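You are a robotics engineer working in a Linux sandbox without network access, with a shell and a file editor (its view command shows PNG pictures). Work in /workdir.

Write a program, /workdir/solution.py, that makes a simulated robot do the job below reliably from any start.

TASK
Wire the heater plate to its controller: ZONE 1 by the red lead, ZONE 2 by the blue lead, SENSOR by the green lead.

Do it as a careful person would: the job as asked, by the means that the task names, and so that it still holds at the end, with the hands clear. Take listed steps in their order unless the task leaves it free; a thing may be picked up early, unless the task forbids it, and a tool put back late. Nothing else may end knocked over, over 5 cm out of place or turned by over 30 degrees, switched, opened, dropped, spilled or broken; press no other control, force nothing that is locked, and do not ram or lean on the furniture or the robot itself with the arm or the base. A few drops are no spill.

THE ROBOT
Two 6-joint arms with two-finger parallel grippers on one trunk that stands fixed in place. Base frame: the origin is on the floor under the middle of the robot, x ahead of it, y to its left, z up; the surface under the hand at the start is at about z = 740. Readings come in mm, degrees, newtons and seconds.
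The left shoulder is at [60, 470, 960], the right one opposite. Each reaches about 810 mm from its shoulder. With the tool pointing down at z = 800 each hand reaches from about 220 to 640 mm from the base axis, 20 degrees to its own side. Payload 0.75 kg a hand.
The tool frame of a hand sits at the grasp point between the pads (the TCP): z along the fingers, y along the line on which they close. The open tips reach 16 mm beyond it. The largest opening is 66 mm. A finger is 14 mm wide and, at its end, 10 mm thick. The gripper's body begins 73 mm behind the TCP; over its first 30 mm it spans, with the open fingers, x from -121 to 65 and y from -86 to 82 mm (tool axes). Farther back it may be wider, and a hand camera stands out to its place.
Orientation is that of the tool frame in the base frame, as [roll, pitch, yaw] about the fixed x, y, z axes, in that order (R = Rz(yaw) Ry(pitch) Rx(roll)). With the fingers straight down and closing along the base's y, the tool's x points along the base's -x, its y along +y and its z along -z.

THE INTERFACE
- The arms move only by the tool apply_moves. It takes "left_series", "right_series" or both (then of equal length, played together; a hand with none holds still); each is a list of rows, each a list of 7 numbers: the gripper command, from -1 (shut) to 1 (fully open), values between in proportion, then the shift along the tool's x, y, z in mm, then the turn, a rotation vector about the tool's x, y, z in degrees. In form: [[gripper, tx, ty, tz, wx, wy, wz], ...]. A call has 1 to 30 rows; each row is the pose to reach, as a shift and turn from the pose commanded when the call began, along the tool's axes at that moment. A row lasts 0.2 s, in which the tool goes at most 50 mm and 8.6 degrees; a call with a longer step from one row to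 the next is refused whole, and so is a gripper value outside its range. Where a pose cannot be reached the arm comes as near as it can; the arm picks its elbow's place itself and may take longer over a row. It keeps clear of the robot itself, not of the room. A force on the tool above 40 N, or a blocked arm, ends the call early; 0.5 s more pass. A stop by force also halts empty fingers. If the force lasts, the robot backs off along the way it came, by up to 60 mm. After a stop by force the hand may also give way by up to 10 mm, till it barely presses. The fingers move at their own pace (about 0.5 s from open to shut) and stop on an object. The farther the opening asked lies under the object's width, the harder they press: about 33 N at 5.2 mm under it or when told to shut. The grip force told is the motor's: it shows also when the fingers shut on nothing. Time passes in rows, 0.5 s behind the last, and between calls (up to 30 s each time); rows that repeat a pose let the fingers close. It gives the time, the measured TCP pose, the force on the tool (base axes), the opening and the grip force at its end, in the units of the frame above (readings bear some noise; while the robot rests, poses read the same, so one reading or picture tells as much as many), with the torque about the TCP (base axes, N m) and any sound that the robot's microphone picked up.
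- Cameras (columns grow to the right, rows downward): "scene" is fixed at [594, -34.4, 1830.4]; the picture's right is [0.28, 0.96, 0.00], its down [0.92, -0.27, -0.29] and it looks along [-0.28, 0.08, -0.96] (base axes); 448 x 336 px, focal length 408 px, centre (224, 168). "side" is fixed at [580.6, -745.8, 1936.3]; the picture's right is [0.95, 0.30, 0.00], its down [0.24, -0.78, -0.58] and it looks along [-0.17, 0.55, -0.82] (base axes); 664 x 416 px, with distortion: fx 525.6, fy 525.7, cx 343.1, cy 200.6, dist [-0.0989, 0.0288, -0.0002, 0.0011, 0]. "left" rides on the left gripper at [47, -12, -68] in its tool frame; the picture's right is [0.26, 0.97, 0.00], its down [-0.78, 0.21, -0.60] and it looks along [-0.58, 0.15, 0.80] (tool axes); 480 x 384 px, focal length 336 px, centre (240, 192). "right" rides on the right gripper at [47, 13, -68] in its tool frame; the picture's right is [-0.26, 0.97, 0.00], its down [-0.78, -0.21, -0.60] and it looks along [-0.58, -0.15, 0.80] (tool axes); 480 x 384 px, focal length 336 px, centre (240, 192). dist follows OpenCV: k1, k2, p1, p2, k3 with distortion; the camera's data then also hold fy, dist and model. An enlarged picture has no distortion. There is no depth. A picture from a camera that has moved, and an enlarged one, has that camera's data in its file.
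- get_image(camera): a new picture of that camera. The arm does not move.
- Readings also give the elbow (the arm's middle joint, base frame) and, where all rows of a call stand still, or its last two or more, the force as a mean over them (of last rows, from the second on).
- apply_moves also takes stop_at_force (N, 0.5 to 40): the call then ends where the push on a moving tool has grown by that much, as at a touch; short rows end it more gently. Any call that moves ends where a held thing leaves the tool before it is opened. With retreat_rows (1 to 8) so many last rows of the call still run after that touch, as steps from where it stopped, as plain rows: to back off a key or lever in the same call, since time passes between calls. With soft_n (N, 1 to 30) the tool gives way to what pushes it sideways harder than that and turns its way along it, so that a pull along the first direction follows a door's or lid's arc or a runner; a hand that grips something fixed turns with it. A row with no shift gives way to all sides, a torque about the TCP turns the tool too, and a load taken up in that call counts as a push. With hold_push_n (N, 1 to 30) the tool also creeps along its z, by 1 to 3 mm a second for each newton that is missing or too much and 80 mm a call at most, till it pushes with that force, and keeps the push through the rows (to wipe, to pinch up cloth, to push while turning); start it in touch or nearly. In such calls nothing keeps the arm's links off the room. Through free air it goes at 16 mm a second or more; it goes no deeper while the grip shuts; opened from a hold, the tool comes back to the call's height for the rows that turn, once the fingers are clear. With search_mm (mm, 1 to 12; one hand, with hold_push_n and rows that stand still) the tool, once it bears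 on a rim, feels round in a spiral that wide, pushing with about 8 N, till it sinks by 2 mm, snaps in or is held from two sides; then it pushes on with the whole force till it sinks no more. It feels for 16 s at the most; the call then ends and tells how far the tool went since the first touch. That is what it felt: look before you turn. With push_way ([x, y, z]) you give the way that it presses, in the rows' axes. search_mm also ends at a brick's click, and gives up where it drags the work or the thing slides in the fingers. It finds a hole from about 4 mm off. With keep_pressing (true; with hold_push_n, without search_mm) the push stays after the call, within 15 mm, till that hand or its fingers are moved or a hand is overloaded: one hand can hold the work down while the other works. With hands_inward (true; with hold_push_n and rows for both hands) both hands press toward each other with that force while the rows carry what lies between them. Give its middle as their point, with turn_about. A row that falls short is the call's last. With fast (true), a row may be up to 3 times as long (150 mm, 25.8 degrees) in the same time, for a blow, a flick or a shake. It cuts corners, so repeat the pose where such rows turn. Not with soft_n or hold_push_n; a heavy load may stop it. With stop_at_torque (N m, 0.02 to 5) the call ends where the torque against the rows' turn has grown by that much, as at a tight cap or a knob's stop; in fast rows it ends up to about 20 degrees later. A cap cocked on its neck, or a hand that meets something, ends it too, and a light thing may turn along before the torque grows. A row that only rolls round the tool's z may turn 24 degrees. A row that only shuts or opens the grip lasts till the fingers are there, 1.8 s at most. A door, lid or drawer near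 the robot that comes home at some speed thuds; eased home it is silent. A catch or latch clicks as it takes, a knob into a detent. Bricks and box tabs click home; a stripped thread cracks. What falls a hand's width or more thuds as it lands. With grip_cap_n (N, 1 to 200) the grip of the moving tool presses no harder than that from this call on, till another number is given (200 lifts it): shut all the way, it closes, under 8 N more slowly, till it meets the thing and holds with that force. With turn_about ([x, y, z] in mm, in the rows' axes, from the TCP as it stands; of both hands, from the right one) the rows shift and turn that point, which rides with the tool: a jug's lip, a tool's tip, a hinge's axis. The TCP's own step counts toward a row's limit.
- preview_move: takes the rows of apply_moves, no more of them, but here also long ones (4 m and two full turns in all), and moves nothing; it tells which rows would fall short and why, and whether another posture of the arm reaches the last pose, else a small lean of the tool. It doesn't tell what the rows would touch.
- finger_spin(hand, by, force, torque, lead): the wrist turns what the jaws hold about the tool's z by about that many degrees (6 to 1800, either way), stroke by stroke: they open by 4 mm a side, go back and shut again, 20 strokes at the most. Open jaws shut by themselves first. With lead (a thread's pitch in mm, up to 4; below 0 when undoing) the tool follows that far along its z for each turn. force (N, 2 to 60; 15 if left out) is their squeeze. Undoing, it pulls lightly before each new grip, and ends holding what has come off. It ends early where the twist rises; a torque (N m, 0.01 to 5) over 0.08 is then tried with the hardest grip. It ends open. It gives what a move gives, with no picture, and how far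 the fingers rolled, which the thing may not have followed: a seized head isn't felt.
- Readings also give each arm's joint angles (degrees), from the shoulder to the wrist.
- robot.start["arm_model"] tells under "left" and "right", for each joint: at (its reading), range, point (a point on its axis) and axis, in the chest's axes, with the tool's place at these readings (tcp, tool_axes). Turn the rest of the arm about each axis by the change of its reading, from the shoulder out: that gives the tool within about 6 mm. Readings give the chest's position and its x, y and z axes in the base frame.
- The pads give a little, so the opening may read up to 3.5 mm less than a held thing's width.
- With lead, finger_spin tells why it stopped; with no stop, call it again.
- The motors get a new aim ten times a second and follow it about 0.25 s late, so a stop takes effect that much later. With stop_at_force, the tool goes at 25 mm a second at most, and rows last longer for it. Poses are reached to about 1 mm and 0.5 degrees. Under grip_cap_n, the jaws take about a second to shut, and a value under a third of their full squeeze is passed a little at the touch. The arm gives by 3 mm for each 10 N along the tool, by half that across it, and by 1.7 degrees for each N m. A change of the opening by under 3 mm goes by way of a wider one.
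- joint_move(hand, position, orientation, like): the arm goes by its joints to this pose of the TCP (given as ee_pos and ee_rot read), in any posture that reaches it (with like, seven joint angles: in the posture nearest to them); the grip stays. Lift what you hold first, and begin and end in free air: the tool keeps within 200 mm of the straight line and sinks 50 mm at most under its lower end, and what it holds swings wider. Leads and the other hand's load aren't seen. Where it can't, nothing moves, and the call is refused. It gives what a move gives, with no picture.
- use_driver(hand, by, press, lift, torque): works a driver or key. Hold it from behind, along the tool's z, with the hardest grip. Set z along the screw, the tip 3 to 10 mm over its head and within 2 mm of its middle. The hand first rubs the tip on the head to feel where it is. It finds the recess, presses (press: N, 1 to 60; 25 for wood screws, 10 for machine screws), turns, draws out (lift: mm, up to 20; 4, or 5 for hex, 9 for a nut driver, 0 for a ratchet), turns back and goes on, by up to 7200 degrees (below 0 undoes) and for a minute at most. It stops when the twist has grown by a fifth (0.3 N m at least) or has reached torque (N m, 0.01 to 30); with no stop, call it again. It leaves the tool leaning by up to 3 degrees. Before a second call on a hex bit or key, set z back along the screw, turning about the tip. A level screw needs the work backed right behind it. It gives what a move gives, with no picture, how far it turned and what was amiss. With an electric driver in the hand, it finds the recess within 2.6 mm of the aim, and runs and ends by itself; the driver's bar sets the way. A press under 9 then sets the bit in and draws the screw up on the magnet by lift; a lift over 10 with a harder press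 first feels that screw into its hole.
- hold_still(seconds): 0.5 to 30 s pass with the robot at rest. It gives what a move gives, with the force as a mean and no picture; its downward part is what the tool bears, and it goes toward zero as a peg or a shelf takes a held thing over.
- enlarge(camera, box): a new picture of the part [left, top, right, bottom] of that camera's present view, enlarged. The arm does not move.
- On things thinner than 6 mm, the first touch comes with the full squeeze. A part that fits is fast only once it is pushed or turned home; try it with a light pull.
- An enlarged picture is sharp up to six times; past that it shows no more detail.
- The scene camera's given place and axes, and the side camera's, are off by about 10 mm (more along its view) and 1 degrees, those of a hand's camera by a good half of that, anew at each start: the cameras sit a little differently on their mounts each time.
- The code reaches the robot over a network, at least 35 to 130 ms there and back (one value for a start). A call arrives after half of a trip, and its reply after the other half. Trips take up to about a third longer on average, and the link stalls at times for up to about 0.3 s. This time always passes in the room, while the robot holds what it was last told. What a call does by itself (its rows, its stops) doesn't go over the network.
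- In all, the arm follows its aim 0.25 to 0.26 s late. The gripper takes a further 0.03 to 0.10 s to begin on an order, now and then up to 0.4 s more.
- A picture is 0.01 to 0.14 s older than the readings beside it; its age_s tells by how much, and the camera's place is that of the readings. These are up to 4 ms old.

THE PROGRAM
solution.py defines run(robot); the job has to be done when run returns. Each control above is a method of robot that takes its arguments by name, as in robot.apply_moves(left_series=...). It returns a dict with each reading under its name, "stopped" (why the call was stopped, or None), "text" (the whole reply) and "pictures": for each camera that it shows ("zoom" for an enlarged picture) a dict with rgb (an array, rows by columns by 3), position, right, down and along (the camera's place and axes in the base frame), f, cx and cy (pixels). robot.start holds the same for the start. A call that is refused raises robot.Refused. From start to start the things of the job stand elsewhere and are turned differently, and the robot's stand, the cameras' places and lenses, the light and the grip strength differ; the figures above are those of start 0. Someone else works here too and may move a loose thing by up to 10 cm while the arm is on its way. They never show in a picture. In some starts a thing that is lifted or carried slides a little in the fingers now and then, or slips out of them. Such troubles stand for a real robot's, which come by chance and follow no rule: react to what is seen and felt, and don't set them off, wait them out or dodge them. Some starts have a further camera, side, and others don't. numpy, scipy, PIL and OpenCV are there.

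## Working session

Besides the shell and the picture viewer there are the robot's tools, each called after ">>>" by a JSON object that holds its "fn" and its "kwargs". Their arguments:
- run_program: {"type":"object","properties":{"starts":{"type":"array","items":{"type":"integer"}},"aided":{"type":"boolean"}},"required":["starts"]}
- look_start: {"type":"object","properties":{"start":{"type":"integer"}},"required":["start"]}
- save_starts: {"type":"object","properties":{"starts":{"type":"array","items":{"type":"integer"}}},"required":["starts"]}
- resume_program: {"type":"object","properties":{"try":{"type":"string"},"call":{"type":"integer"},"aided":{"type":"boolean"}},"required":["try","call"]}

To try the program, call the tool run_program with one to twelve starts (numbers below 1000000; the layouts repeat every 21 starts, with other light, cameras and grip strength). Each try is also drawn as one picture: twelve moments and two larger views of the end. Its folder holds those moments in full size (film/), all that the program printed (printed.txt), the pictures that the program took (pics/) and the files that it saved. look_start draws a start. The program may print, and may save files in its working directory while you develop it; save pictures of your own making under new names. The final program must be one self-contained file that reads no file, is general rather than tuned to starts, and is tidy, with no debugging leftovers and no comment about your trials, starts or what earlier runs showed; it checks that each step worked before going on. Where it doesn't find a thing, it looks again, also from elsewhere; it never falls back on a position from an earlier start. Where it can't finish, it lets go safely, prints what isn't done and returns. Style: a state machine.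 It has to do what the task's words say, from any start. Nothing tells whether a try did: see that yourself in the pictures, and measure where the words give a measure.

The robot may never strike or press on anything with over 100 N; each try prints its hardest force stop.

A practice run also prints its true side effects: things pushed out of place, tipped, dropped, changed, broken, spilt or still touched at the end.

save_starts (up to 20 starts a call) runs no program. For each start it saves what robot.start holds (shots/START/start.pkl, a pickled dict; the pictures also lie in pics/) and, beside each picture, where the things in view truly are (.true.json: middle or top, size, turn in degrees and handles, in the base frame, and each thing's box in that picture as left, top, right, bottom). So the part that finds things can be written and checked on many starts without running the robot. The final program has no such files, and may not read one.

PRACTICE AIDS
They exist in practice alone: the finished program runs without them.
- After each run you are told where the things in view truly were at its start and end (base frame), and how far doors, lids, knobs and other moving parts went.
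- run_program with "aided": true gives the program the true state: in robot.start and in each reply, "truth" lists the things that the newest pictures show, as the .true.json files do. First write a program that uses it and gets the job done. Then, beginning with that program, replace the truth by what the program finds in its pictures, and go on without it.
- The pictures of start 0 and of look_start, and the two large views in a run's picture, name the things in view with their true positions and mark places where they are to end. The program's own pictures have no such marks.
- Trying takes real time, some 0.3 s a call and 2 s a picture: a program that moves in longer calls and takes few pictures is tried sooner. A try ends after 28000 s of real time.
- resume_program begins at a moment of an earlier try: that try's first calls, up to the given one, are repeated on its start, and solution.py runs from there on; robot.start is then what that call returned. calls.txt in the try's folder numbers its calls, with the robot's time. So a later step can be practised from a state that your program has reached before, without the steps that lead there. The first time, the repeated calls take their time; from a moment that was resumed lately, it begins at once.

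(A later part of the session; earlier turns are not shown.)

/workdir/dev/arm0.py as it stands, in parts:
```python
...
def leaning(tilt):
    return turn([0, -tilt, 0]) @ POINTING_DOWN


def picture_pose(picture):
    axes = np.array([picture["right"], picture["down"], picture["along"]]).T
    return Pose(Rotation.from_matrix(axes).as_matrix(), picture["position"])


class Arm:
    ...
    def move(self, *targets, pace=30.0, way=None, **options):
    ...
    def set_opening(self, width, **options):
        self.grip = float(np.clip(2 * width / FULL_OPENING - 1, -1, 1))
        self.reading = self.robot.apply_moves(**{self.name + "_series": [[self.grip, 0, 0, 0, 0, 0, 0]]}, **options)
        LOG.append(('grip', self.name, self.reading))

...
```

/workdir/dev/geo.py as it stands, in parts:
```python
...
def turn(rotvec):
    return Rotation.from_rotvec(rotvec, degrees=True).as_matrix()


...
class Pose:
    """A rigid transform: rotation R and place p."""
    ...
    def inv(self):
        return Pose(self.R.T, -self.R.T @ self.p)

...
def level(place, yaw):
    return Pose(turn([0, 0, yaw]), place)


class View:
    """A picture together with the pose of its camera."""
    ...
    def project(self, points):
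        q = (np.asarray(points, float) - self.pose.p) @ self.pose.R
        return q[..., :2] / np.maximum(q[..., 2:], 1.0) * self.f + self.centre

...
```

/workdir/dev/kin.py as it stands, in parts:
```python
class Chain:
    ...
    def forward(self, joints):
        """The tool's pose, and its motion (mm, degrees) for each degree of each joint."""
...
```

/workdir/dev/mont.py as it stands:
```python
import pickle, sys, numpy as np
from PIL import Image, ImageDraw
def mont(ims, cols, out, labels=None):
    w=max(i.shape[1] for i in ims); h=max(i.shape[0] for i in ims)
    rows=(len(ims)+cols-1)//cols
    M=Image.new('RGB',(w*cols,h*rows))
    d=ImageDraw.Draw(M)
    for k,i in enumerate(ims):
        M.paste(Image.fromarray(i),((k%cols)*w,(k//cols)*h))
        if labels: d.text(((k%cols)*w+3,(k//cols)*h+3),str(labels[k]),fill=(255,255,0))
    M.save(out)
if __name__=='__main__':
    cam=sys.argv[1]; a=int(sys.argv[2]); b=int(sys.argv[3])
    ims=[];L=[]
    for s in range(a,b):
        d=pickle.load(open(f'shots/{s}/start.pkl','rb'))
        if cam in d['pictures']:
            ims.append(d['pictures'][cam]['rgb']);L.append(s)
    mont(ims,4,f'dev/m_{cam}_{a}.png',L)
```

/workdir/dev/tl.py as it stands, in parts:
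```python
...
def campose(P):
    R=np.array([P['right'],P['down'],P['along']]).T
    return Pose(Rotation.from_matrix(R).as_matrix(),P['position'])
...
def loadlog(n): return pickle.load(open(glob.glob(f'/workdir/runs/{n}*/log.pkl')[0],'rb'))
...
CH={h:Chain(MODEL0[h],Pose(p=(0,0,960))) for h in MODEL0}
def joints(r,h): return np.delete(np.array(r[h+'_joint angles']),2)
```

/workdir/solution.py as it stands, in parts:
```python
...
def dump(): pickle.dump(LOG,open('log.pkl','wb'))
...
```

View /workdir/dev/v.png

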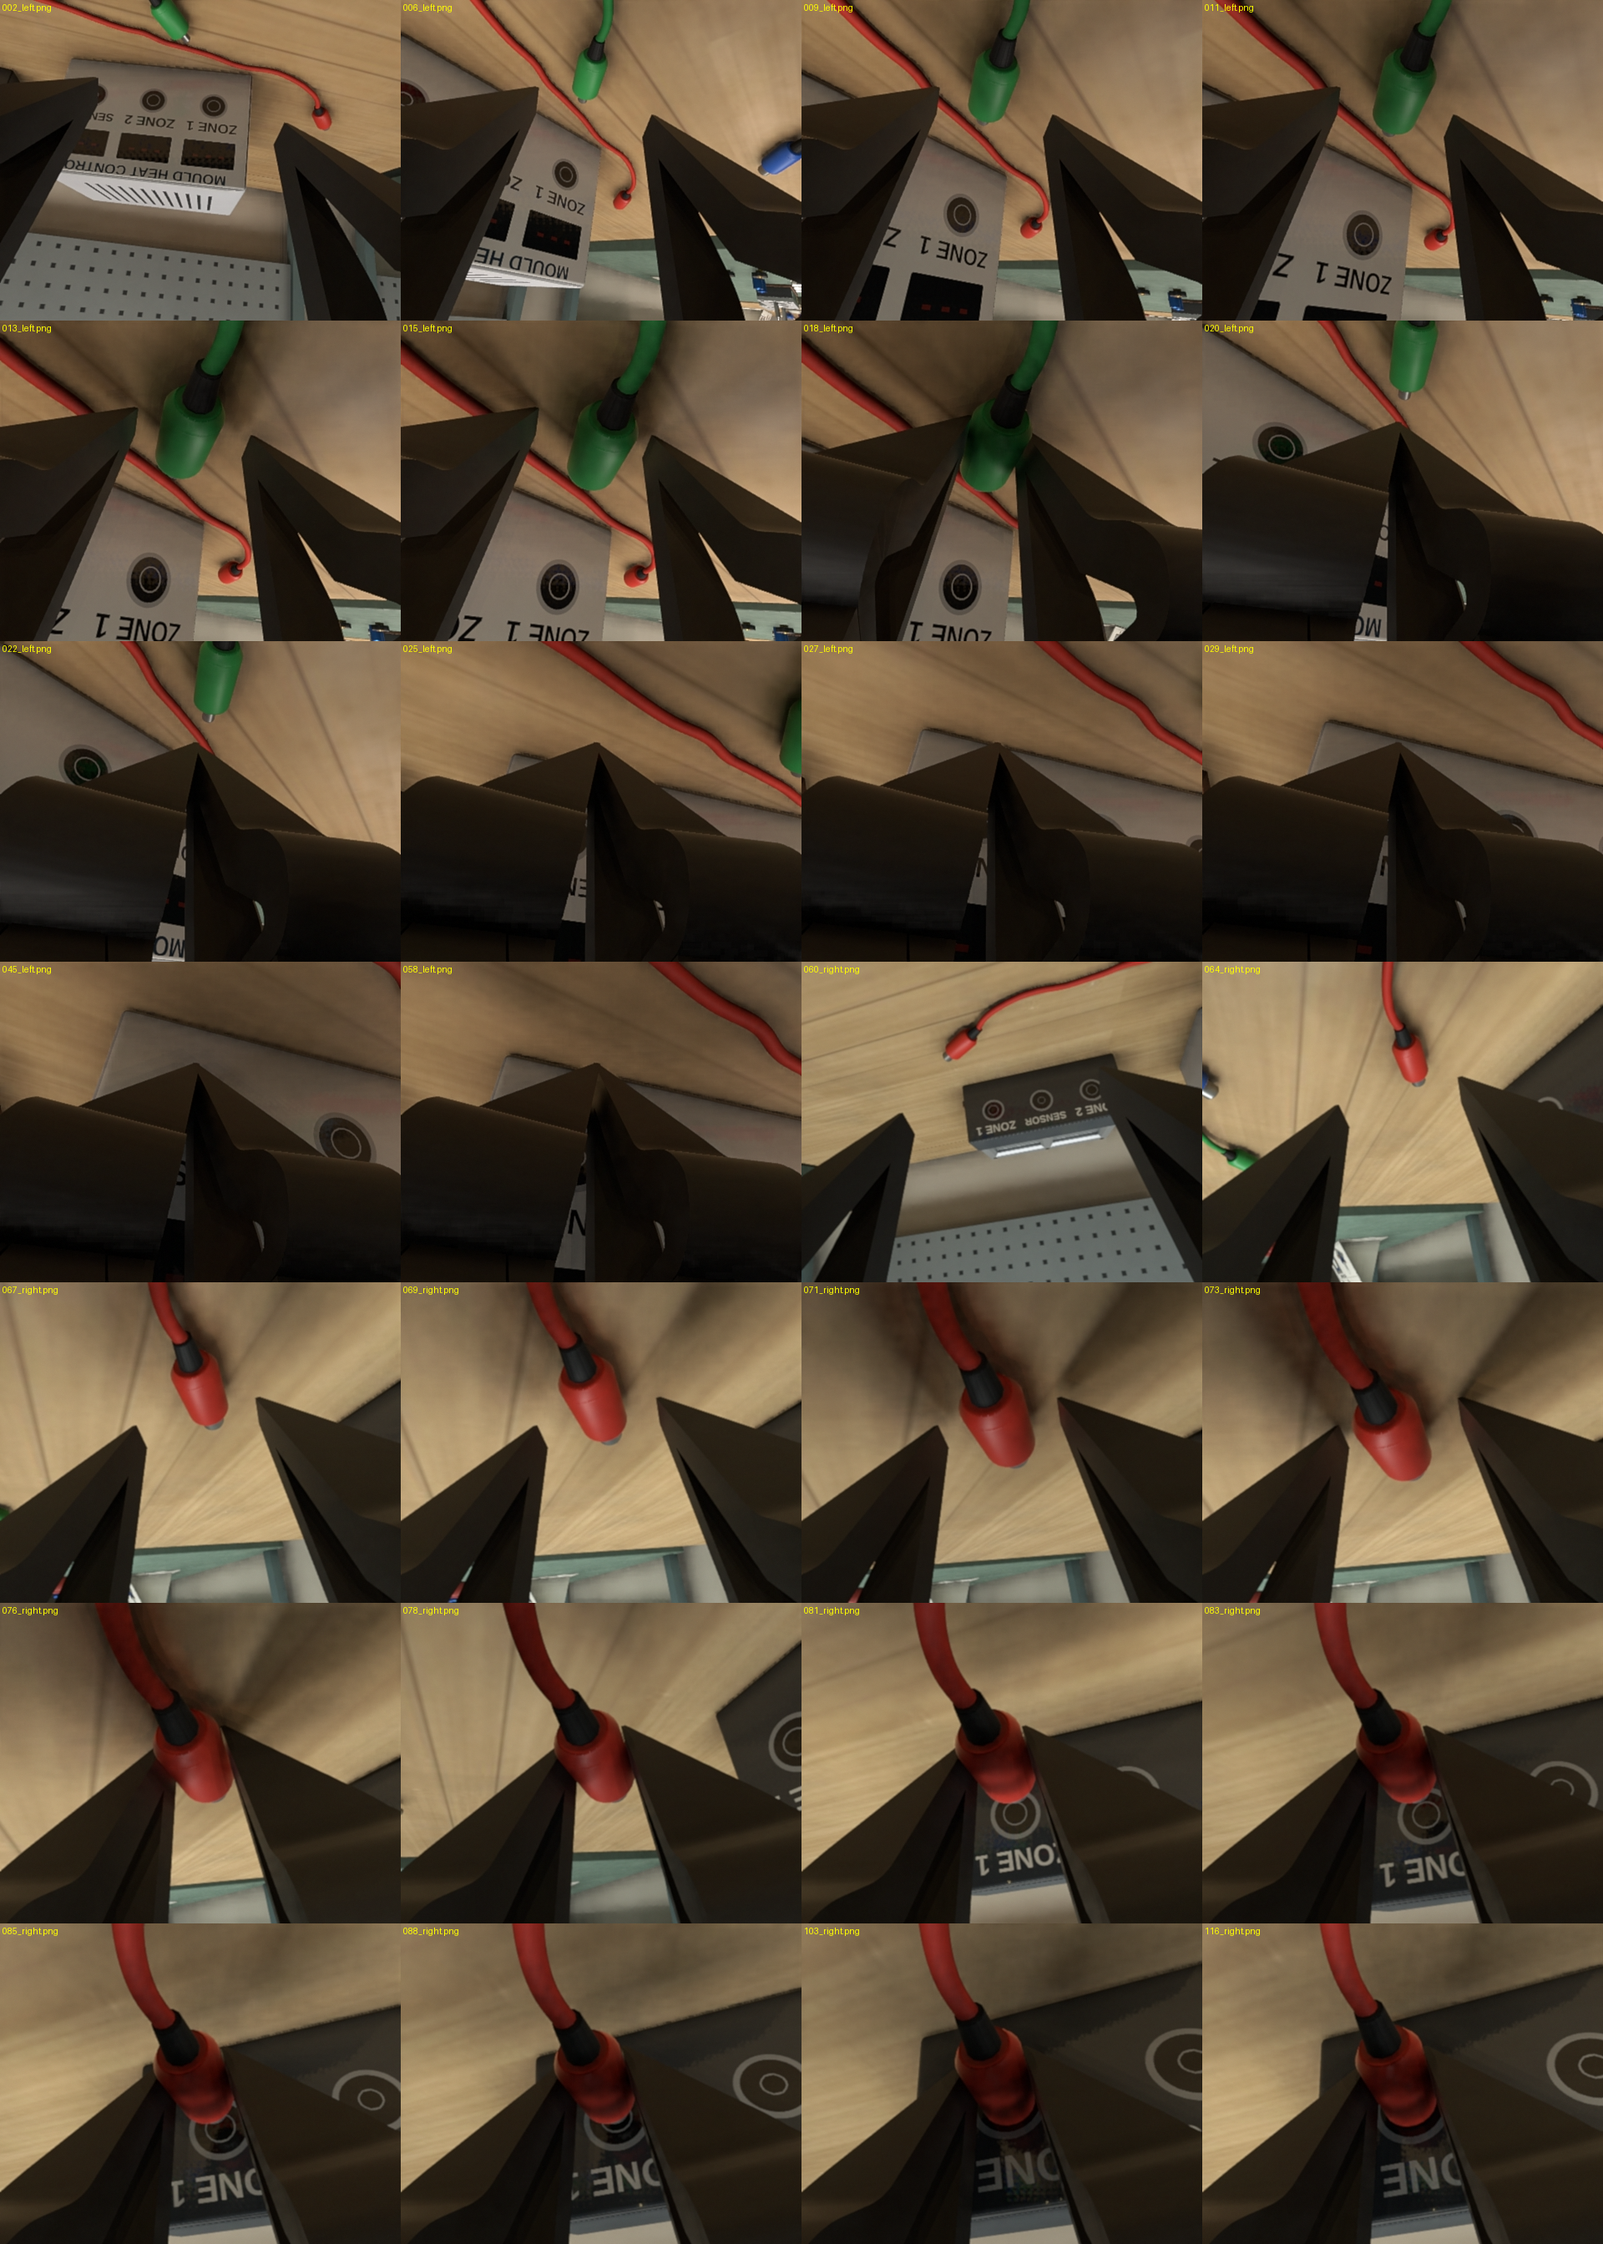

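```bash
cd /workdir/dev; python3 t6.py; python3 -c "
import json
l=[l for l in open('/workdir/runs/003_start0/printed.txt') if l.startswith('{\"left\"')][0]
print(l)"
```

```text
 0 C[510. 183.]   12 H[579. -91.]   -3 | Cs 517/444 Hz2 612/538/502 L574 Hs 566/494/460 | pick 534 gl:72
 1 C[555. 129.]   -4 H[ 594. -200.]  -13 | Cs 554/494 Hz2 570/495/459 L668 Hs 522/450/416 | pick 516 rl:76
 2 C[559. 221.]    5 H[473. -52.]    4 | Cs 513/451 Hz2 564/488/451 L479 Hs 515/441/406 | pick 443
 3 C[535. 246.]   13 H[553. -71.]   14 | Cs 496/427 Hz2 576/511/483 L551 Hs 542/483/458 | pick 518 rl:70 bl:67
 4 C[506. 180.]    8 H[ 587. -135.]   11 | Cs 508/438 Hz2 559/498/472 L619 Hs 529/474/452 | pick 522 rl:46
 5 C[558. 265.]   19 H[590. -14.]  -30 | Cs 516/445 Hz2 734/658/618 L568 Hs 672/596/556 | pick 550 bl:87
 6 C[537. 304.]  -24 H[511. -15.]    8 | Cs 401/389 Hz2 606/533/498 L476 Hs 561/490/457 | pick 547 bl:87
 7 C[546. 255.]  -22 H[480. -59.]    6 | Cs 435/412 Hz2 556/482/446 L491 Hs 510/438/405 | pick 481 rr:55
 8 C[568.  71.]   20 H[ 557. -210.]    6 | Cs 655/578 Hz2 496/434/408 L659 Hs 465/410/389 | pick 500
 9 C[511. 103.]   10 H[ 468. -144.]   -2 | Cs 574/500 Hz2 498/422/386 L550 Hs 448/375/341 | pick 477 rl:45 rr:59
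10 C[532. 162.]    3 H[489. -77.]    0 | Cs 529/463 Hz2 560/484/446 L506 Hs 510/435/400 | pick 498 rl:75
11 C[552. 229.]    7 H[638. -85.]   -2 | Cs 507/443 Hz2 657/584/550 L611 Hs 613/543/511 | pick 517
12 C[563. 285.]   17 H[622. -30.]  -10 | Cs 504/437 Hz2 701/624/584 L568 Hs 649/572/534 | pick 620 bl:68 br:57
13 C[540. 213.]    3 H[ 559. -110.]   26 | Cs 500/438 Hz2 530/482/465 L607 Hs 513/474/463 | pick 501
14 C[546. 273.]  -17 H[597.   2.]  -19 | Cs 433/405 Hz2 728/649/609 L543 Hs 669/591/550 | pick 537
15 C[562. 199.]  -17 H[597. -77.]   -4 | Cs 488/451 Hz2 637/562/526 L577 Hs 590/517/482 | pick 542 rl:71 rr:49
16 C[545.  78.]    0 H[ 540. -210.]   12 | Cs 593/526 Hz2 472/416/394 L658 Hs 447/399/383 | pick 547 bl:64
17 C[541. 199.]   -3 H[493. -70.]    0 | Cs 498/441 Hz2 568/492/454 L503 Hs 518/443/408 | pick 537 rr:54
18 C[564. 160.]  -19 H[ 567. -145.]   -7 | Cs 511/472 Hz2 574/499/463 L606 Hs 526/454/420 | pick 474
19 C[535. 244.]    0 H[546. -65.]  -17 | Cs 470/414 Hz2 640/561/521 L540 Hs 582/504/464 | pick 519
20 C[533. 131.]   -2 H[ 538. -108.]  -15 | Cs 542/478 Hz2 598/519/480 L563 Hs 542/464/425 | pick 445 bl:75
{"left": {"at": [42.05, 13.14, 0.0, 79.61, -0.04, 88.07, 41.97], "range": [[-175.0, 175.0], [-104.0, 70.0], [0.0, 0.0], [2.0, 178.0], [-175.0, 175.0], [-105.0, 126.0], [-175.0, 175.0]], "point": [[60.0, 470.0, -48.0], [60.0, 470.0, 0.0], [60.0, 470.0, 0.0], [153.7, 385.5, 278.6], [302.0, 251.7, 269.0], [376.2, 184.8, 264.2], [375.1, 185.8, 159.5]], "axis": [[0.0, 0.0, -1.0], [0.6698, 0.7425, 0.0], [0.0, 0.0, 0.0], [0.6698, 0.7425, 0.0], [-0.7417, 0.669, 0.048], [0.6698, 0.7425, 0.0006], [0.0103, -0.0101, 0.9999]], "slides": [false, false, false, false, false, false, false], "tcp": [374.2, 186.8, 64.5], "tool_axes": [[-1.0, 0.0007, 0.0095], [0.0008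, 0.9999, 0.0101], [-0.0095, 0.0101, -0.9999]]}, "right": {"at": [50.26, 7.7, 0.0, 78.92, 0.03, 94.09, 50.13], "range": [[-175.0, 175.0], [-104.0, 70.0], [0.0, 0.0], [2.0, 178.0], [-175.0, 175.0], [-105.0, 126.0], [-175.0, 175.0]], "point": [[60.0, -470.0, -48.1], [60.0, -470.0, 0.0], [60.0, -470.0, 0.0], [123.4, -393.7, 289.3], [251.1, -240.2, 301.1], [314.9, -163.4, 307.0], [314.0, -164.4, 202.2]], "axis": [[0.0, 0.0, 1.0], [-0.7689, 0.6393, 0.0], [0.0, 0.0, 0.0], [-0.7689, 0.6393, 0.0], [0.6382, 0.7676, 0.0589], [-0.7689, 0.6393, 0.0005], [-0.0083, -0.0093, -0.9999]], "slides": [false, false, false, false, false, false, false], "tcp": [313.3, -165.3, 107.2], "tool_axes": [[-1.0, -0.0015, 0.0075], [-0.0016, 1.0, -0.0093], [-0.0075, -0.0093, -0.9999]]}}
```

```bash
cd /workdir; sed -n '84,104p' runs/008_start0/calls.txt | cut -c1-170
cat > dev/ex5.py <<'EOF'
np.set_printoptions(precision=1, suppress=True, linewidth=200)
FACE=level((580.7,-89.3,784.5),-2.2)
def run(robot):
    st={'r':robot.start}
    def tool(): 
        r=st['r']; return Pose(Rotation.from_euler('xyz',r['right_ee_rot'],degrees=True).as_matrix(),r['right_ee_pos'])
    def go(tag,ds,way=False,**kw):
        T=tool()
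        rows=[[-1,*map(float,T.R.T@FACE.R@np.array(d,float)),0,0,0] for d in ds]
        if way: kw['push_way']=[float(x) for x in T.R.T@FACE.R[:,0]]
        r=st['r']=robot.apply_moves(right_series=rows,**kw)
        t=[t for t in r['truth'] if t['name']=='red plug' and t['centre'][1]<0]
        extra=[l for l in r['text'].split('\n') if not l.startswith(('left_','right_','chest','time','left joints','right joints'))]
        print(tag,r['time_s'],FACE.inv()(r['right_ee_pos']),np.array(r['right_wrist_force'])@FACE.R,r['right_grip_width'],[(q['centre'],q['yaw'],q['tilt']) for q in t],r['stopped'],extra)
    go('still',[(0,0,0)])
    go('hp10',[(0,0,0)]*8,way=True,hold_push_n=10)
    go('hp15',[(0,0,0)]*8,way=True,hold_push_n=15)
    go('hp20',[(0,0,0)]*8,way=True,hold_push_n=20)
    go('hp25',[(0,0,0)]*8,way=True,hold_push_n=25)
    go('hp30',[(0,0,0)]*8,way=True,hold_push_n=30)
    for k in range(6): go('push',[(2,0,0)])
    for k in range(14): go('pull',[(-3,0,0)])
EOF
cat dev/geo.py dev/ex5.py > solution.py
```

```text
84 83.5 s apply_moves
85 84.3 s apply_moves
86 85.1 s apply_moves
87 85.9 s apply_moves
88 86.7 s apply_moves
89 86.8 s get_image
90 87.6 s apply_moves
91 88.4 s apply_moves
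92 89.2 s apply_moves
93 90.0 s apply_moves
94 90.8 s apply_moves
95 91.5 s apply_moves
96 92.3 s apply_moves
97 93.1 s apply_moves
98 93.9 s apply_moves
99 94.7 s apply_moves
100 94.8 s get_image
```

>>> {"fn": "resume_program", "kwargs": {"try": "008_start0", "call": 88, "aided": true}}

```text
start 0: the program ran to its end; ended at 110 s after 26 calls; force stops 7, the hardest at 41 N; side effects: hw red lead b is still touched; picture: runs/009_start0/film.png
truly, at the start (base frame, mm): red lead middle [464.0, 121.0, 744.0]; red plug middle [530.0, 389.0, 749.0], turned -46.0 degrees; red plug middle [475.0, -154.0, 749.0], turned -146.0 degrees; blue lead middle [299.0, 73.0, 744.0]; blue plug middle [342.0, 346.0, 749.0], turned -41.0 degrees; blue plug middle [335.0, -200.0, 749.0], turned -141.0 degrees; green lead middle [353.0, -79.0, 748.0]; green plug middle [435.0, 186.0, 749.0], turned -48.0 degrees; green plug middle [358.0, -354.0, 749.0], turned -148.0 degrees; heat controller middle [583.0, 199.0, 805.0], turned -78.0 degrees
truly, at the end (base frame, mm): red lead middle [457.0, 73.0, 747.0]; red plug middle [517.0, 342.0, 749.0], turned -41.0 degrees; red plug middle [520.0, -154.0, 769.0], turned -91.0 degrees; blue lead middle [299.0, 74.0, 744.0]; blue plug middle [342.0, 346.0, 749.0], turned -41.0 degrees; blue plug middle [335.0, -200.0, 749.0], turned -141.0 degrees; green lead middle [353.0, -76.0, 747.0]; green plug middle [436.0, 191.0, 749.0], turned -43.0 degrees; green plug middle [357.0, -350.0, 749.0], turned -149.0 degrees; heat controller middle [583.0, 199.0, 805.0], turned -78.0 degrees; heater plate middle [689.0, -97.0, 781.0], turned -93.0 degrees
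 at 40 N (the readings are from after the stop); the commanded pose is now the measured one ['stops so far: 7, the hardest at 41 N', 'stopped in row 1 (right hand): the force on the tool passed its limit at 40 N (the readings are from after the stop); the commanded pose is now the measured one']
push 97.7 [-15.2 -61.3   9.6] [-13.5  -9.3   2. ] 17.0 [([559.0, -152.0, 785.0], -93.0, 89)] None ['stops so far: 7, the hardest at 41 N']
push 98.5 [-15.3 -61.3   9.7] [-27.7 -21.    0.3] 17.0 [([559.0, -152.0, 785.0], -93.0, 89)] None ['stops so far: 7, the hardest at 41 N']
pull 99.3 [-15.3 -61.3   9.6] [4.1 5.1 4.1] 17.0 [([559.0, -152.0, 785.0], -93.0, 89)] None ['stops so far: 7, the hardest at 41 N']
pull 100.1 [-15.4 -61.4   9.5] [17.8 13.8  2.7] 17.0 [([559.0, -152.0, 785.0], -93.0, 90)] None ['stops so far: 7, the hardest at 41 N']
pull 100.9 [-15.6 -61.4   9.4] [19.5 14.4 -0.8] 17.0 [([559.0, -152.0, 785.0], -93.0, 90)] None ['stops so far: 7, the hardest at 41 N']
pull 101.7 [-15.4 -63.3   9.3] [29.2 18.2 -2.5] 17.0 [([559.0, -152.0, 785.0], -93.0, 90)] None ['stops so far: 7, the hardest at 41 N']
pull 102.4 [-16.9 -62.9  10.2] [29.  19.9 -1.7] 17.0 [([557.0, -152.0, 785.0], -92.0, 90)] None ['stops so far: 7, the hardest at 41 N']
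pull 103.2 [-25.8 -62.5   5.7] [14.6 11.5 -3.2] 16.7 [([548.0, -152.0, 782.0], -92.0, 94)] None ['heard: pop', 'stops so far: 7, the hardest at 41 N']
pull 104.0 [-32.  -64.9   1.9] [15. 12. -2.] 16.7 [([543.0, -154.0, 777.0], -93.0, 93)] None ['stops so far: 7, the hardest at 41 N']
pull 104.8 [-36.8 -66.   -4. ] [18.3 14.2 -4.6] 16.6 [([538.0, -155.0, 771.0], -93.0, 93)] None ['stops so far: 7, the hardest at 41 N']
pull 105.6 [-40.3 -66.1  -5.7] [19.5 15.4 -5.7] 16.6 [([535.0, -155.0, 770.0], -93.0, 93)] None ['stops so far: 7, the hardest at 41 N']
pull 106.4 [-43.1 -65.3  -5.4] [18.7 15.  -5.7] 16.6 [([531.0, -155.0, 770.0], -93.0, 93)] None ['stops so far: 7, the hardest at 41 N']
pull 107.2 [-45.7 -65.9  -5.5] [17.9 15.6 -5.9] 16.2 [([528.0, -155.0, 770.0], -91.0, 95)] None ['stops so far: 7, the hardest at 41 N']
pull 107.9 [-48.1 -66.   -5.6] [17.9 15.4 -5.2] 16.2 [([526.0, -155.0, 769.0], -91.0, 95)] None ['stops so far: 7, the hardest at 41 N']
pull 108.7 [-52.4 -66.3  -5.1] [17.7 15.  -6.2] 16.2 [([523.0, -155.0, 769.0], -91.0, 95)] None ['stops so far: 7, the hardest at 41 N']
pull 109.5 [-54.3 -66.2  -6.2] [17.4 14.7 -4.7] 16.2 [([520.0, -154.0, 769.0], -91.0, 95)] None ['stops so far: 7, the hardest at 41 N']
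```

```bash
cd /workdir; cut -c1-420 runs/009_start0/printed.txt | head -14
```

```text
still 87.3 [-16.9 -62.3   9.3] [-0.9 -1.1  2.6] 17.2 [([560.0, -152.0, 785.0], -94.0, 90)] None ['stops so far: 1, the hardest at 40 N']
hp10 88.7 [-16.5 -62.2   9.1] [9.4 7.4 5.8] 17.2 [([560.0, -152.0, 785.0], -94.0, 91)] stopped in row 4 (right hand): the force on the tool passed its limit at 40 N (the readings are from after the stop); the commanded pose is now the measured one ['stops so far: 2, the hardest at 40 N', 'stopped in row 4 (right hand): the force on the tool passed its limit at 40 N (the readings are from after the stop); the commande
hp15 90.0 [-17.  -62.5   8.6] [10.4  9.1  3. ] 17.7 [([560.0, -152.0, 784.0], -94.0, 91)] stopped in row 4 (right hand): the force on the tool passed its limit at 40 N (the readings are from after the stop); the commanded pose is now the measured one ['stops so far: 3, the hardest at 40 N', 'stopped in row 4 (right hand): the force on the tool passed its limit at 40 N (the readings are from after the stop); the comma
hp20 91.2 [-15.3 -61.9   8.8] [13.  10.3  4.4] 17.6 [([560.0, -152.0, 784.0], -94.0, 92)] stopped in row 4 (right hand): the force on the tool passed its limit at 40 N (the readings are from after the stop); the commanded pose is now the measured one ['stops so far: 4, the hardest at 40 N', 'stopped in row 4 (right hand): the force on the tool passed its limit at 40 N (the readings are from after the stop); the comma
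hp25 92.4 [-15.1 -61.8   9. ] [12.  11.5  5.1] 17.6 [([560.0, -152.0, 785.0], -94.0, 91)] stopped in row 4 (right hand): the force on the tool passed its limit at 40 N (the readings are from after the stop); the commanded pose is now the measured one ['stops so far: 5, the hardest at 40 N', 'stopped in row 4 (right hand): the force on the tool passed its limit at 40 N (the readings are from after the stop); the comma
hp30 93.6 [-15.1 -62.    9.3] [10.8 10.8  5.7] 17.0 [([559.0, -152.0, 785.0], -93.0, 90)] stopped in row 3 (right hand): the force on the tool passed its limit at 41 N (the readings are from after the stop); the commanded pose is now the measured one ['stops so far: 6, the hardest at 41 N', 'stopped in row 3 (right hand): the force on the tool passed its limit at 41 N (the readings are from after the stop); the comma
push 94.4 [-15.2 -61.9   9.3] [-11.   -6.9   1.3] 17.0 [([559.0, -152.0, 785.0], -94.0, 90)] None ['stops so far: 6, the hardest at 41 N']
push 95.2 [-15.2 -61.2   9.4] [-26.6 -19.    1.1] 17.0 [([559.0, -152.0, 785.0], -93.0, 90)] None ['stops so far: 6, the hardest at 41 N']
push 96.0 [-15.1 -61.2   9.4] [-31.2 -22.3   2.5] 17.0 [([559.0, -152.0, 785.0], -93.0, 90)] None ['stops so far: 6, the hardest at 41 N']
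push 96.9 [-15.1 -61.3   9.5] [10.9  8.4  6.1] 17.0 [([559.0, -152.0, 785.0], -93.0, 89)] stopped in row 1 (right hand): the force on the tool passed its limit at 40 N (the readings are from after the stop); the commanded pose is now the measured one ['stops so far: 7, the hardest at 41 N', 'stopped in row 1 (right hand): the force on the tool passed its limit at 40 N (the readings are from after the stop); the comma
push 97.7 [-15.2 -61.3   9.6] [-13.5  -9.3   2. ] 17.0 [([559.0, -152.0, 785.0], -93.0, 89)] None ['stops so far: 7, the hardest at 41 N']
push 98.5 [-15.3 -61.3   9.7] [-27.7 -21.    0.3] 17.0 [([559.0, -152.0, 785.0], -93.0, 89)] None ['stops so far: 7, the hardest at 41 N']
pull 99.3 [-15.3 -61.3   9.6] [4.1 5.1 4.1] 17.0 [([559.0, -152.0, 785.0], -93.0, 89)] None ['stops so far: 7, the hardest at 41 N']
pull 100.1 [-15.4 -61.4   9.5] [17.8 13.8  2.7] 17.0 [([559.0, -152.0, 785.0], -93.0, 90)] None ['stops so far: 7, the hardest at 41 N']
```

```bash
cd /workdir/dev; cat > t7.py <<'EOF'
from tl import *
for n in ('007','008'):
  L=loadlog(n); prev={}
  for kind,h,r in L:
    if kind!='move': continue
    q=joints(r,h); T,J=CH[h].forward(q)
    Jsi=J.copy(); Jsi[:3]*=180/np.pi/1000
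    w=np.r_[r[h+'_wrist_force'],r[h+'_ft_torque']]
    print(h[0],q.round(0),'dq',(q-prev.get(h,q)).round(1),'tau',(Jsi.T@w).round(2),'F',np.linalg.norm(w[:3]).round(1))
    prev[h]=q
EOF
python3 t7.py | cut -c1-200 | tail -48; python3 -c "
import json
l=[l for l in open('/workdir/runs/003_start0/printed.txt')][:5]
print([x[:100] for x in l])"
```

```text
l [ 60.   4. 126. -48.  42.  95.] dq [0. 0. 0. 0. 0. 0.] tau [-0.2  -2.04 -2.42 -0.61 -0.04  0.04] F 6.3
l [ 56.  32.  90. -28.  63. 113.] dq [ -4.5  27.9 -35.5  19.9  21.   18. ] tau [ 0.59 -2.25 -2.35 -0.28 -0.55  0.03] F 6.2
l [ 50.  37.  92. -32.  55. 113.] dq [-5.1  4.7  2.3 -3.1 -8.1  0.1] tau [ 0.46 -2.46 -2.5  -0.36 -0.56  0.05] F 6.3
l [ 49.  39.  93. -33.  53. 113.] dq [-1.8  2.1  0.3 -1.2 -2.4  0.6] tau [ 0.23 -1.34 -0.21  0.05  0.5   0.06] F 4.1
l [ 48.  41.  91. -33.  52. 114.] dq [-0.4  2.  -1.6 -0.6 -0.5  0.3] tau [-1.09  0.71  4.15  0.61  2.74  0.05] F 13.5
l [ 48.  41.  93. -34.  51. 114.] dq [-0.1  0.3  1.7 -0.7 -1.6  0.5] tau [ 0.8  -2.98 -2.33 -0.28 -0.32  0.05] F 6.6
l [ 48.  34.  92. -31.  57. 109.] dq [-0.1 -7.1 -0.7  3.3  6.6 -5.4] tau [-0.08  3.74  2.68  0.63  0.1  -0.02] F 8.2
l [ 52.  41.  85. -33.  45.  86.] dq [  3.5   6.7  -6.8  -2.4 -12.2 -22.3] tau [-0.79  0.77  4.23  0.49  2.36 -0.03] F 15.1
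l [ 47.  41.  82. -22.  44.  71.] dq [ -4.6   0.   -3.   10.7  -0.5 -15.3] tau [-0.87  1.1   4.47  0.23  2.59 -0.05] F 15.3
l [ 45.  43.  78. -20.  47.  68.] dq [-1.7  1.9 -4.   2.3  2.2 -3.6] tau [-0.56  1.39  4.69  0.3   2.77 -0.04] F 15.9
l [ 46.  45.  76. -23.  49.  71.] dq [ 0.3  1.7 -2.7 -2.6  2.1  3.4] tau [-0.59  1.16  4.09  0.32  2.63  0.03] F 14.1
r [ 67.  18. 105. -42.  51.  93.] dq [0. 0. 0. 0. 0. 0.] tau [ 0.15 -2.18 -2.42 -0.56 -0.33  0.04] F 6.1
r [ 53.  50.  57. -23.  83. 114.] dq [-14.1  31.6 -47.8  19.4  32.3  21.1] tau [ 0.76 -2.68 -2.31 -0.16 -0.62 -0.02] F 7.1
r [ 48.  50.  65. -25.  73. 112.] dq [ -4.9   0.3   8.4  -2.1 -10.5  -1.5] tau [ 0.48 -2.71 -2.62 -0.29 -0.76  0.07] F 7.4
r [ 47.  51.  67. -26.  70. 112.] dq [-1.2  1.1  1.6 -0.6 -2.9  0. ] tau [ 0.96 -2.34 -2.08 -0.05 -0.55  0.01] F 6.0
r [ 46.  52.  67. -26.  68. 113.] dq [-0.4  1.1  0.5 -0.5 -1.4  0.4] tau [ 0.97 -3.   -2.73 -0.26 -0.75  0.  ] F 7.6
r [ 46.  53.  68. -27.  68. 114.] dq [-0.1  0.7  0.2 -0.7 -0.9  0.7] tau [ 0.18 -2.52 -1.21 -0.23  0.32  0.04] F 5.2
r [ 46.  47.  67. -25.  73. 110.] dq [ 0.  -5.8 -0.6  1.6  5.8 -3.5] tau [-0.12  4.2   2.67  0.61  0.03  0.01] F 8.6
r [ 43.  40.  85. -30.  40.  66.] dq [ -3.5  -6.9  17.7  -4.9 -33.5 -43.5] tau [-1.12  0.93  4.48  0.38  2.46  0.  ] F 15.9
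r [ 40.  43.  80. -24.  42.  58.] dq [-2.5  2.6 -4.8  6.1  1.9 -8.3] tau [-0.81  1.14  4.65  0.46  2.61  0.09] F 16.6
r [ 39.  45.  75. -21.  44.  54.] dq [-1.3  1.9 -4.8  2.9  2.6 -4.3] tau [-0.9   0.56  3.97  0.22  2.62  0.03] F 15.6
r [ 38.  46.  73. -20.  46.  53.] dq [-0.7  1.2 -2.4  1.2  1.6 -1.2] tau [-0.62  1.74  5.4   0.33  3.16 -0.05] F 19.4
l [ 60.   4. 125. -47.  42.  94.] dq [0. 0. 0. 0. 0. 0.] tau [-0.06 -1.86 -2.23 -0.54 -0.12  0.04] F 5.7
l [ 56.  32.  90. -29.  63. 113.] dq [ -4.3  27.9 -34.9  18.7  20.6  19.2] tau [ 0.57 -1.71 -1.71 -0.15 -0.31  0.04] F 4.8
l [ 50.  37.  93. -32.  55. 113.] dq [-5.1  4.7  2.3 -2.8 -8.  -0.7] tau [ 0.74 -2.43 -2.3  -0.25 -0.44  0.06] F 6.1
l [ 49.  39.  92. -32.  53. 113.] dq [-1.9  2.3 -0.7 -0.8 -2.   0.1] tau [-0.94  0.53  3.9   0.6   2.62  0.05] F 12.9
l [ 48.  41.  93. -34.  51. 114.] dq [-0.6  1.4  0.9 -1.2 -2.1  1.2] tau [ 0.31 -1.93 -1.13 -0.2   0.03  0.03] F 4.1
l [ 48.  42.  92. -34.  51. 114.] dq [ 0.4  0.9 -1.  -0.3  0.   0.2] tau [-1.36  0.58  3.63  0.47  2.45  0.09] F 11.9
l [ 48.  34.  92. -31.  57. 109.] dq [ 0.  -7.2 -0.2  3.2  6.3 -5.4] tau [ 0.08  3.4   2.47  0.58  0.06 -0.06] F 7.6
l [ 48.  35.  91. -31.  57. 109.] dq [ 0.1  0.3 -0.7 -0.1  0.1 -0.2] tau [ 1.09 -1.04 -3.   -0.41 -1.92 -0.09] F 8.4
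l [ 50.  43.  82. -31.  46.  83.] dq [  1.2   8.   -9.2   0.  -10.7 -25.8] tau [-1.14  1.11  4.72  0.57  2.73  0.01] F 16.5
l [ 48.  44.  77. -29.  49.  79.] dq [-1.7  1.6 -4.6  2.1  2.2 -3.7] tau [-0.75  0.22  3.72  0.31  2.67 -0.02] F 14.9
l [ 48.  44.  78. -31.  47.  80.] dq [-0.1  0.2  0.6 -2.2 -1.7  1.2] tau [-1.09  1.38  4.56  0.46  2.61 -0.04] F 15.9
r [ 67.  18. 105. -43.  51.  93.] dq [0. 0. 0. 0. 0. 0.] tau [ 0.   -1.63 -2.1  -0.48 -0.29  0.06] F 5.3
r [ 53.  50.  56. -23.  84. 113.] dq [-14.1  32.2 -49.3  19.4  33.2  20.2] tau [ 1.29 -2.7  -2.47 -0.12 -0.78 -0.05] F 7.9
r [ 48.  50.  66. -26.  72. 113.] dq [ -4.8   0.    9.9  -2.2 -11.4  -0.4] tau [ 0.75 -2.79 -2.63 -0.22 -0.77  0.1 ] F 7.3
r [ 47.  52.  67. -26.  70. 113.] dq [-1.2  1.1  0.9 -0.8 -2.4 -0.3] tau [ 0.68 -2.62 -2.44 -0.26 -0.68  0.07] F 6.8
r [ 46.  52.  68. -27.  68. 113.] dq [-0.6  0.8  1.4 -0.5 -2.3  0.5] tau [ 0.52 -2.78 -2.23 -0.35 -0.41 -0.03] F 6.3
r [ 46.  53.  67. -27.  67. 113.] dq [ 0.   0.8 -0.6 -0.1 -0.4  0.1] tau [-1.46  1.32  4.74  0.47  3.67  0.04] F 17.3
r [ 46.  48.  66. -26.  74. 110.] dq [-0.1 -5.  -1.3  1.3  6.7 -3.1] tau [-0.18  4.02  2.59  0.57  0.05 -0.  ] F 8.3
r [ 43.  40.  85. -30.  39.  66.] dq [ -3.   -7.8  18.8  -4.4 -34.8 -43.7] tau [-1.22  0.79  4.32  0.29  2.4  -0.02] F 15.6
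r [ 41.  43.  79. -24.  43.  59.] dq [-2.8  2.8 -5.6  6.2  3.5 -7.7] tau [-1.16  1.43  5.05  0.31  2.9  -0.01] F 17.5
r [ 39.  45.  75. -21.  45.  54.] dq [-1.5  2.1 -4.5  3.2  2.5 -5. ] tau [-1.    1.53  5.02  0.23  3.04 -0.05] F 17.6
r [ 38.  46.  72. -18.  46.  52.] dq [-1.   0.8 -2.3  2.2  0.8 -2.2] tau [-0.75  1.92  5.58  0.31  3.31  0.  ] F 19.5
["/workdir/runs/003_start0 ['.link', 'solution.py', 'printed.txt', 'pics'] True ['Refused', 'start']\n", "dict_keys(['stopped', 'text', 'time_s', 'left_ee_pos', 'left_ee_rot', 'left_wrist_force', 'left_ft_t", '{"left": {"at": [42.05, 13.14, 0.0, 79.61, -0.04, 88.07, 41.97], "range": [[-175.0, 175.0], [-104.0,', "[{'name': 'red lead', 'centre': [464.0, 121.0, 744.0], 'corners': [[456.0, -129.0, 748.0], [461.0, -", 'a left t 2.3 err [ 2.88 -2.42 10.  ] [-0.59 -0.54  0.1 ] F [2.6, -2.8, 5.0] q [58.7, 22.9, 0.0, 108.']
```

```bash
cd /workdir/dev; cat > t7.py <<'EOF'
from tl import *
for n in ('008',):
  L=loadlog(n); prev={}
  for kind,h,r in L:
    if kind!='move': continue
    q=joints(r,h); T,J=CH[h].forward(q)
    Jsi=J.copy(); Jsi[:3]*=180/np.pi/1000
    F=np.array(r[h+'_wrist_force']); M=np.array(r[h+'_ft_torque'])
    print(h[0],'dq',(q-prev.get(h,q)).round(1),'Jv^T F',(Jsi[:3].T@F).round(2),'Jw^T M',(Jsi[3:].T@M).round(2),'F',F)
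    prev[h]=q
EOF
python3 t7.py | cut -c1-220
```

```text
l dq [0. 0. 0. 0. 0. 0.] Jv^T F [ 0.11 -2.   -2.38 -0.59 -0.36 -0.  ] Jw^T M [-0.17  0.15  0.15  0.04  0.24  0.04] F [ 1.7 -2.1  5. ]
l dq [ -4.3  27.9 -34.9  18.7  20.6  19.2] Jv^T F [ 0.72 -1.93 -1.93 -0.24 -0.56 -0.  ] Jw^T M [-0.15  0.22  0.22  0.09  0.25  0.04] F [ 1.  -3.2  3.4]
l dq [-5.1  4.7  2.3 -2.8 -8.  -0.7] Jv^T F [ 0.92 -2.67 -2.54 -0.34 -0.73 -0.  ] Jw^T M [-0.18  0.24  0.24  0.08  0.29  0.06] F [ 1.7 -4.   4.3]
l dq [-1.9  2.3 -0.7 -0.8 -2.   0.1] Jv^T F [-0.78  0.3   3.67  0.49  2.37  0.  ] Jw^T M [-0.16  0.23  0.23  0.11  0.26  0.05] F [-8.5  8.8  4.2]
l dq [-0.6  1.4  0.9 -1.2 -2.1  1.2] Jv^T F [ 0.38 -2.02 -1.22 -0.21 -0.09 -0.  ] Jw^T M [-0.07  0.09  0.09  0.01  0.12  0.03] F [ 0.1 -1.1  4. ]
l dq [ 0.4  0.9 -1.  -0.3  0.   0.2] Jv^T F [-1.18  0.4   3.46  0.36  2.22  0.  ] Jw^T M [-0.18  0.18  0.18  0.12  0.22  0.09] F [-7.1  8.7  4. ]
l dq [ 0.  -7.2 -0.2  3.2  6.3 -5.4] Jv^T F [-0.1   3.64  2.72  0.67  0.36  0.  ] Jw^T M [ 0.18 -0.25 -0.25 -0.09 -0.29 -0.06] F [-2.1  1.9 -7. ]
l dq [ 0.1  0.3 -0.7 -0.1  0.1 -0.2] Jv^T F [ 0.88 -0.82 -2.78 -0.31 -1.63 -0.  ] Jw^T M [ 0.21 -0.22 -0.22 -0.09 -0.29 -0.09] F [ 5.3 -6.5 -0.8]
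l dq [  1.2   8.   -9.2   0.  -10.7 -25.8] Jv^T F [-1.25  1.32  4.94  0.51  3.01  0.  ] Jw^T M [ 0.11 -0.22 -0.22  0.06 -0.28  0.01] F [-10.5  12.5   2.7]
l dq [-1.7  1.6 -4.6  2.1  2.2 -3.7] Jv^T F [-0.73  0.15  3.65  0.36  2.59  0.  ] Jw^T M [-0.02  0.07  0.07 -0.05  0.09 -0.02] F [-10.   10.3   4. ]
l dq [-0.1  0.2  0.6 -2.2 -1.7  1.2] Jv^T F [-1.25  1.63  4.81  0.5   2.91  0.  ] Jw^T M [ 0.16 -0.25 -0.25 -0.04 -0.3  -0.04] F [-10.5  11.8   1.8]
r dq [0. 0. 0. 0. 0. 0.] Jv^T F [ 0.25 -1.88 -2.35 -0.58 -0.63 -0.  ] Jw^T M [-0.25  0.25  0.25  0.1   0.34  0.06] F [1.8 3.4 3.7]
r dq [-14.1  32.2 -49.3  19.4  33.2  20.2] Jv^T F [ 1.38 -3.03 -2.8  -0.16 -1.11 -0.  ] Jw^T M [-0.09  0.33  0.33  0.04  0.33 -0.05] F [2.5 6.1 4.3]
r dq [ -4.8   0.    9.9  -2.2 -11.4  -0.4] Jv^T F [ 0.98 -3.04 -2.89 -0.35 -1.08 -0.  ] Jw^T M [-0.23  0.25  0.25  0.13  0.31  0.1 ] F [3.4 5.2 3.9]
r dq [-1.2  1.1  0.9 -0.8 -2.4 -0.3] Jv^T F [ 0.88 -2.9  -2.71 -0.36 -1.   -0.  ] Jw^T M [-0.2   0.28  0.28  0.1   0.32  0.07] F [3.3 4.7 3.6]
r dq [-0.6  0.8  1.4 -0.5 -2.3  0.5] Jv^T F [ 0.65 -3.12 -2.57 -0.42 -0.76 -0.  ] Jw^T M [-0.13  0.34  0.34  0.07  0.35 -0.02] F [2.8 3.7 4.3]
r dq [ 0.   0.8 -0.6 -0.1 -0.4  0.1] Jv^T F [-1.31  1.07  4.5   0.42  3.38  0.  ] Jw^T M [-0.15  0.25  0.25  0.05  0.29  0.03] F [-11.6 -12.    4.4]
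r dq [-0.1 -5.  -1.3  1.3  6.7 -3.1] Jv^T F [-0.35  4.38  2.95  0.66  0.43  0.  ] Jw^T M [ 0.17 -0.35 -0.35 -0.09 -0.38 -0.  ] F [-2.3 -2.6 -7.5]
r dq [ -3.   -7.8  18.8  -4.4 -34.8 -43.7] Jv^T F [-1.37  1.12  4.64  0.35  2.75  0.  ] Jw^T M [ 0.15 -0.32 -0.32 -0.07 -0.35 -0.02] F [-10.7 -11.1   2.5]
r dq [-2.8  2.8 -5.6  6.2  3.5 -7.7] Jv^T F [-1.26  1.7   5.31  0.34  3.18  0.  ] Jw^T M [ 0.1  -0.27 -0.27 -0.04 -0.28 -0.01] F [-12.8 -11.7   2.1]
r dq [-1.5  2.1 -4.5  3.2  2.5 -5. ] Jv^T F [-1.09  1.7   5.19  0.29  3.22  0.  ] Jw^T M [ 0.09 -0.17 -0.17 -0.07 -0.19 -0.05] F [-13.3 -11.3   2.1]
r dq [-1.   0.8 -2.3  2.2  0.8 -2.2] Jv^T F [-0.81  2.21  5.86  0.37  3.6   0.  ] Jw^T M [ 0.06 -0.29 -0.29 -0.06 -0.29 -0.  ] F [-15.4 -11.9   1.7]
```

```bash
cd /workdir; cat > dev/ex6.py <<'EOF'
import pickle
def run(robot):
    R=Arm(robot,'right'); out=[]
    P=robot.start['pictures']['scene']; S=View(P,picture_pose(P))
    for roll,op in ((0,40),(0,17),(90,17),(180,17)):
        R.set_opening(op)
        R.move(Pose(turn([0,0,45])@turn([roll,0,0])@leaning(90),(520,-60,1050)),pace=40)
        c=S.project(R.tool((0,0,-110)))
        p=robot.enlarge(camera='scene',box=[float(x) for x in (c[0]-110,c[1]-90,c[0]+110,c[1]+90)])['pictures']['zoom']
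        out.append((p,R.tool.R,R.tool.p,op))
    pickle.dump(out,open('log.pkl','wb'))
EOF
cd dev; cat geo.py hand.py plug.py face.py kin.py arm0.py ex6.py > ../solution.py
```

```text
(no output)
```

>>> {"fn": "run_program", "kwargs": {"starts": [0], "aided": true}}

```text
start 0: the program ran to its end; ended at 21 s after 13 calls; force stops 0; side effects: none; picture: runs/010_start0/film.png
truly, at the start (base frame, mm): red lead middle [464.0, 121.0, 744.0]; red plug middle [530.0, 389.0, 749.0], turned -46.0 degrees; red plug middle [475.0, -154.0, 749.0], turned -146.0 degrees; blue lead middle [299.0, 73.0, 744.0]; blue plug middle [342.0, 346.0, 749.0], turned -41.0 degrees; blue plug middle [335.0, -200.0, 749.0], turned -141.0 degrees; green lead middle [353.0, -79.0, 748.0]; green plug middle [435.0, 186.0, 749.0], turned -48.0 degrees; green plug middle [358.0, -354.0, 749.0], turned -148.0 degrees; heat controller middle [583.0, 199.0, 805.0], turned -78.0 degrees
truly, at the end (base frame, mm): red lead middle [464.0, 121.0, 744.0]; red plug middle [530.0, 389.0, 749.0], turned -46.0 degrees; red plug middle [475.0, -154.0, 749.0], turned -146.0 degrees; blue lead middle [299.0, 73.0, 744.0]; blue plug middle [342.0, 346.0, 749.0], turned -41.0 degrees; blue plug middle [335.0, -200.0, 749.0], turned -141.0 degrees; green lead middle [353.0, -79.0, 748.0]; green plug middle [435.0, 186.0, 749.0], turned -48.0 degrees; green plug middle [358.0, -354.0, 749.0], turned -148.0 degrees; heat controller middle [583.0, 199.0, 805.0], turned -78.0 degrees; heater plate middle [689.0, -97.0, 781.0], turned -93.0 degrees
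```

```bash
cd /workdir/dev; cat > t8.py <<'EOF'
from tl import *
L=loadlog('010'); ims=[]
for k,(p,R,t,op) in enumerate(L):
    v=View(p,campose(p)); T=Pose(R,t)
    im=np.ascontiguousarray((255*(p['rgb']/255.)**0.5).astype(np.uint8)); im=cv2.resize(im,None,fx=2,fy=2,interpolation=cv2.INTER_CUBIC)
    ax=1 if k!=2 else 0
    for z in range(0,-241,-20):
        for a in range(-120,121,20):
            q=np.zeros(3); q[ax]=a; q[2]=z
            px=(v.project(T(q))+.5)*2-.5
            cv2.circle(im,tuple(int(x) for x in px),2,(255,0,0) if a==0 or z%100==0 else (255,255,0),-1)
    ims.append(im)
mont(ims,2,'v.png'); print(ims[0].shape)
EOF
python3 t8.py
```

```text
(672, 896, 3)
```

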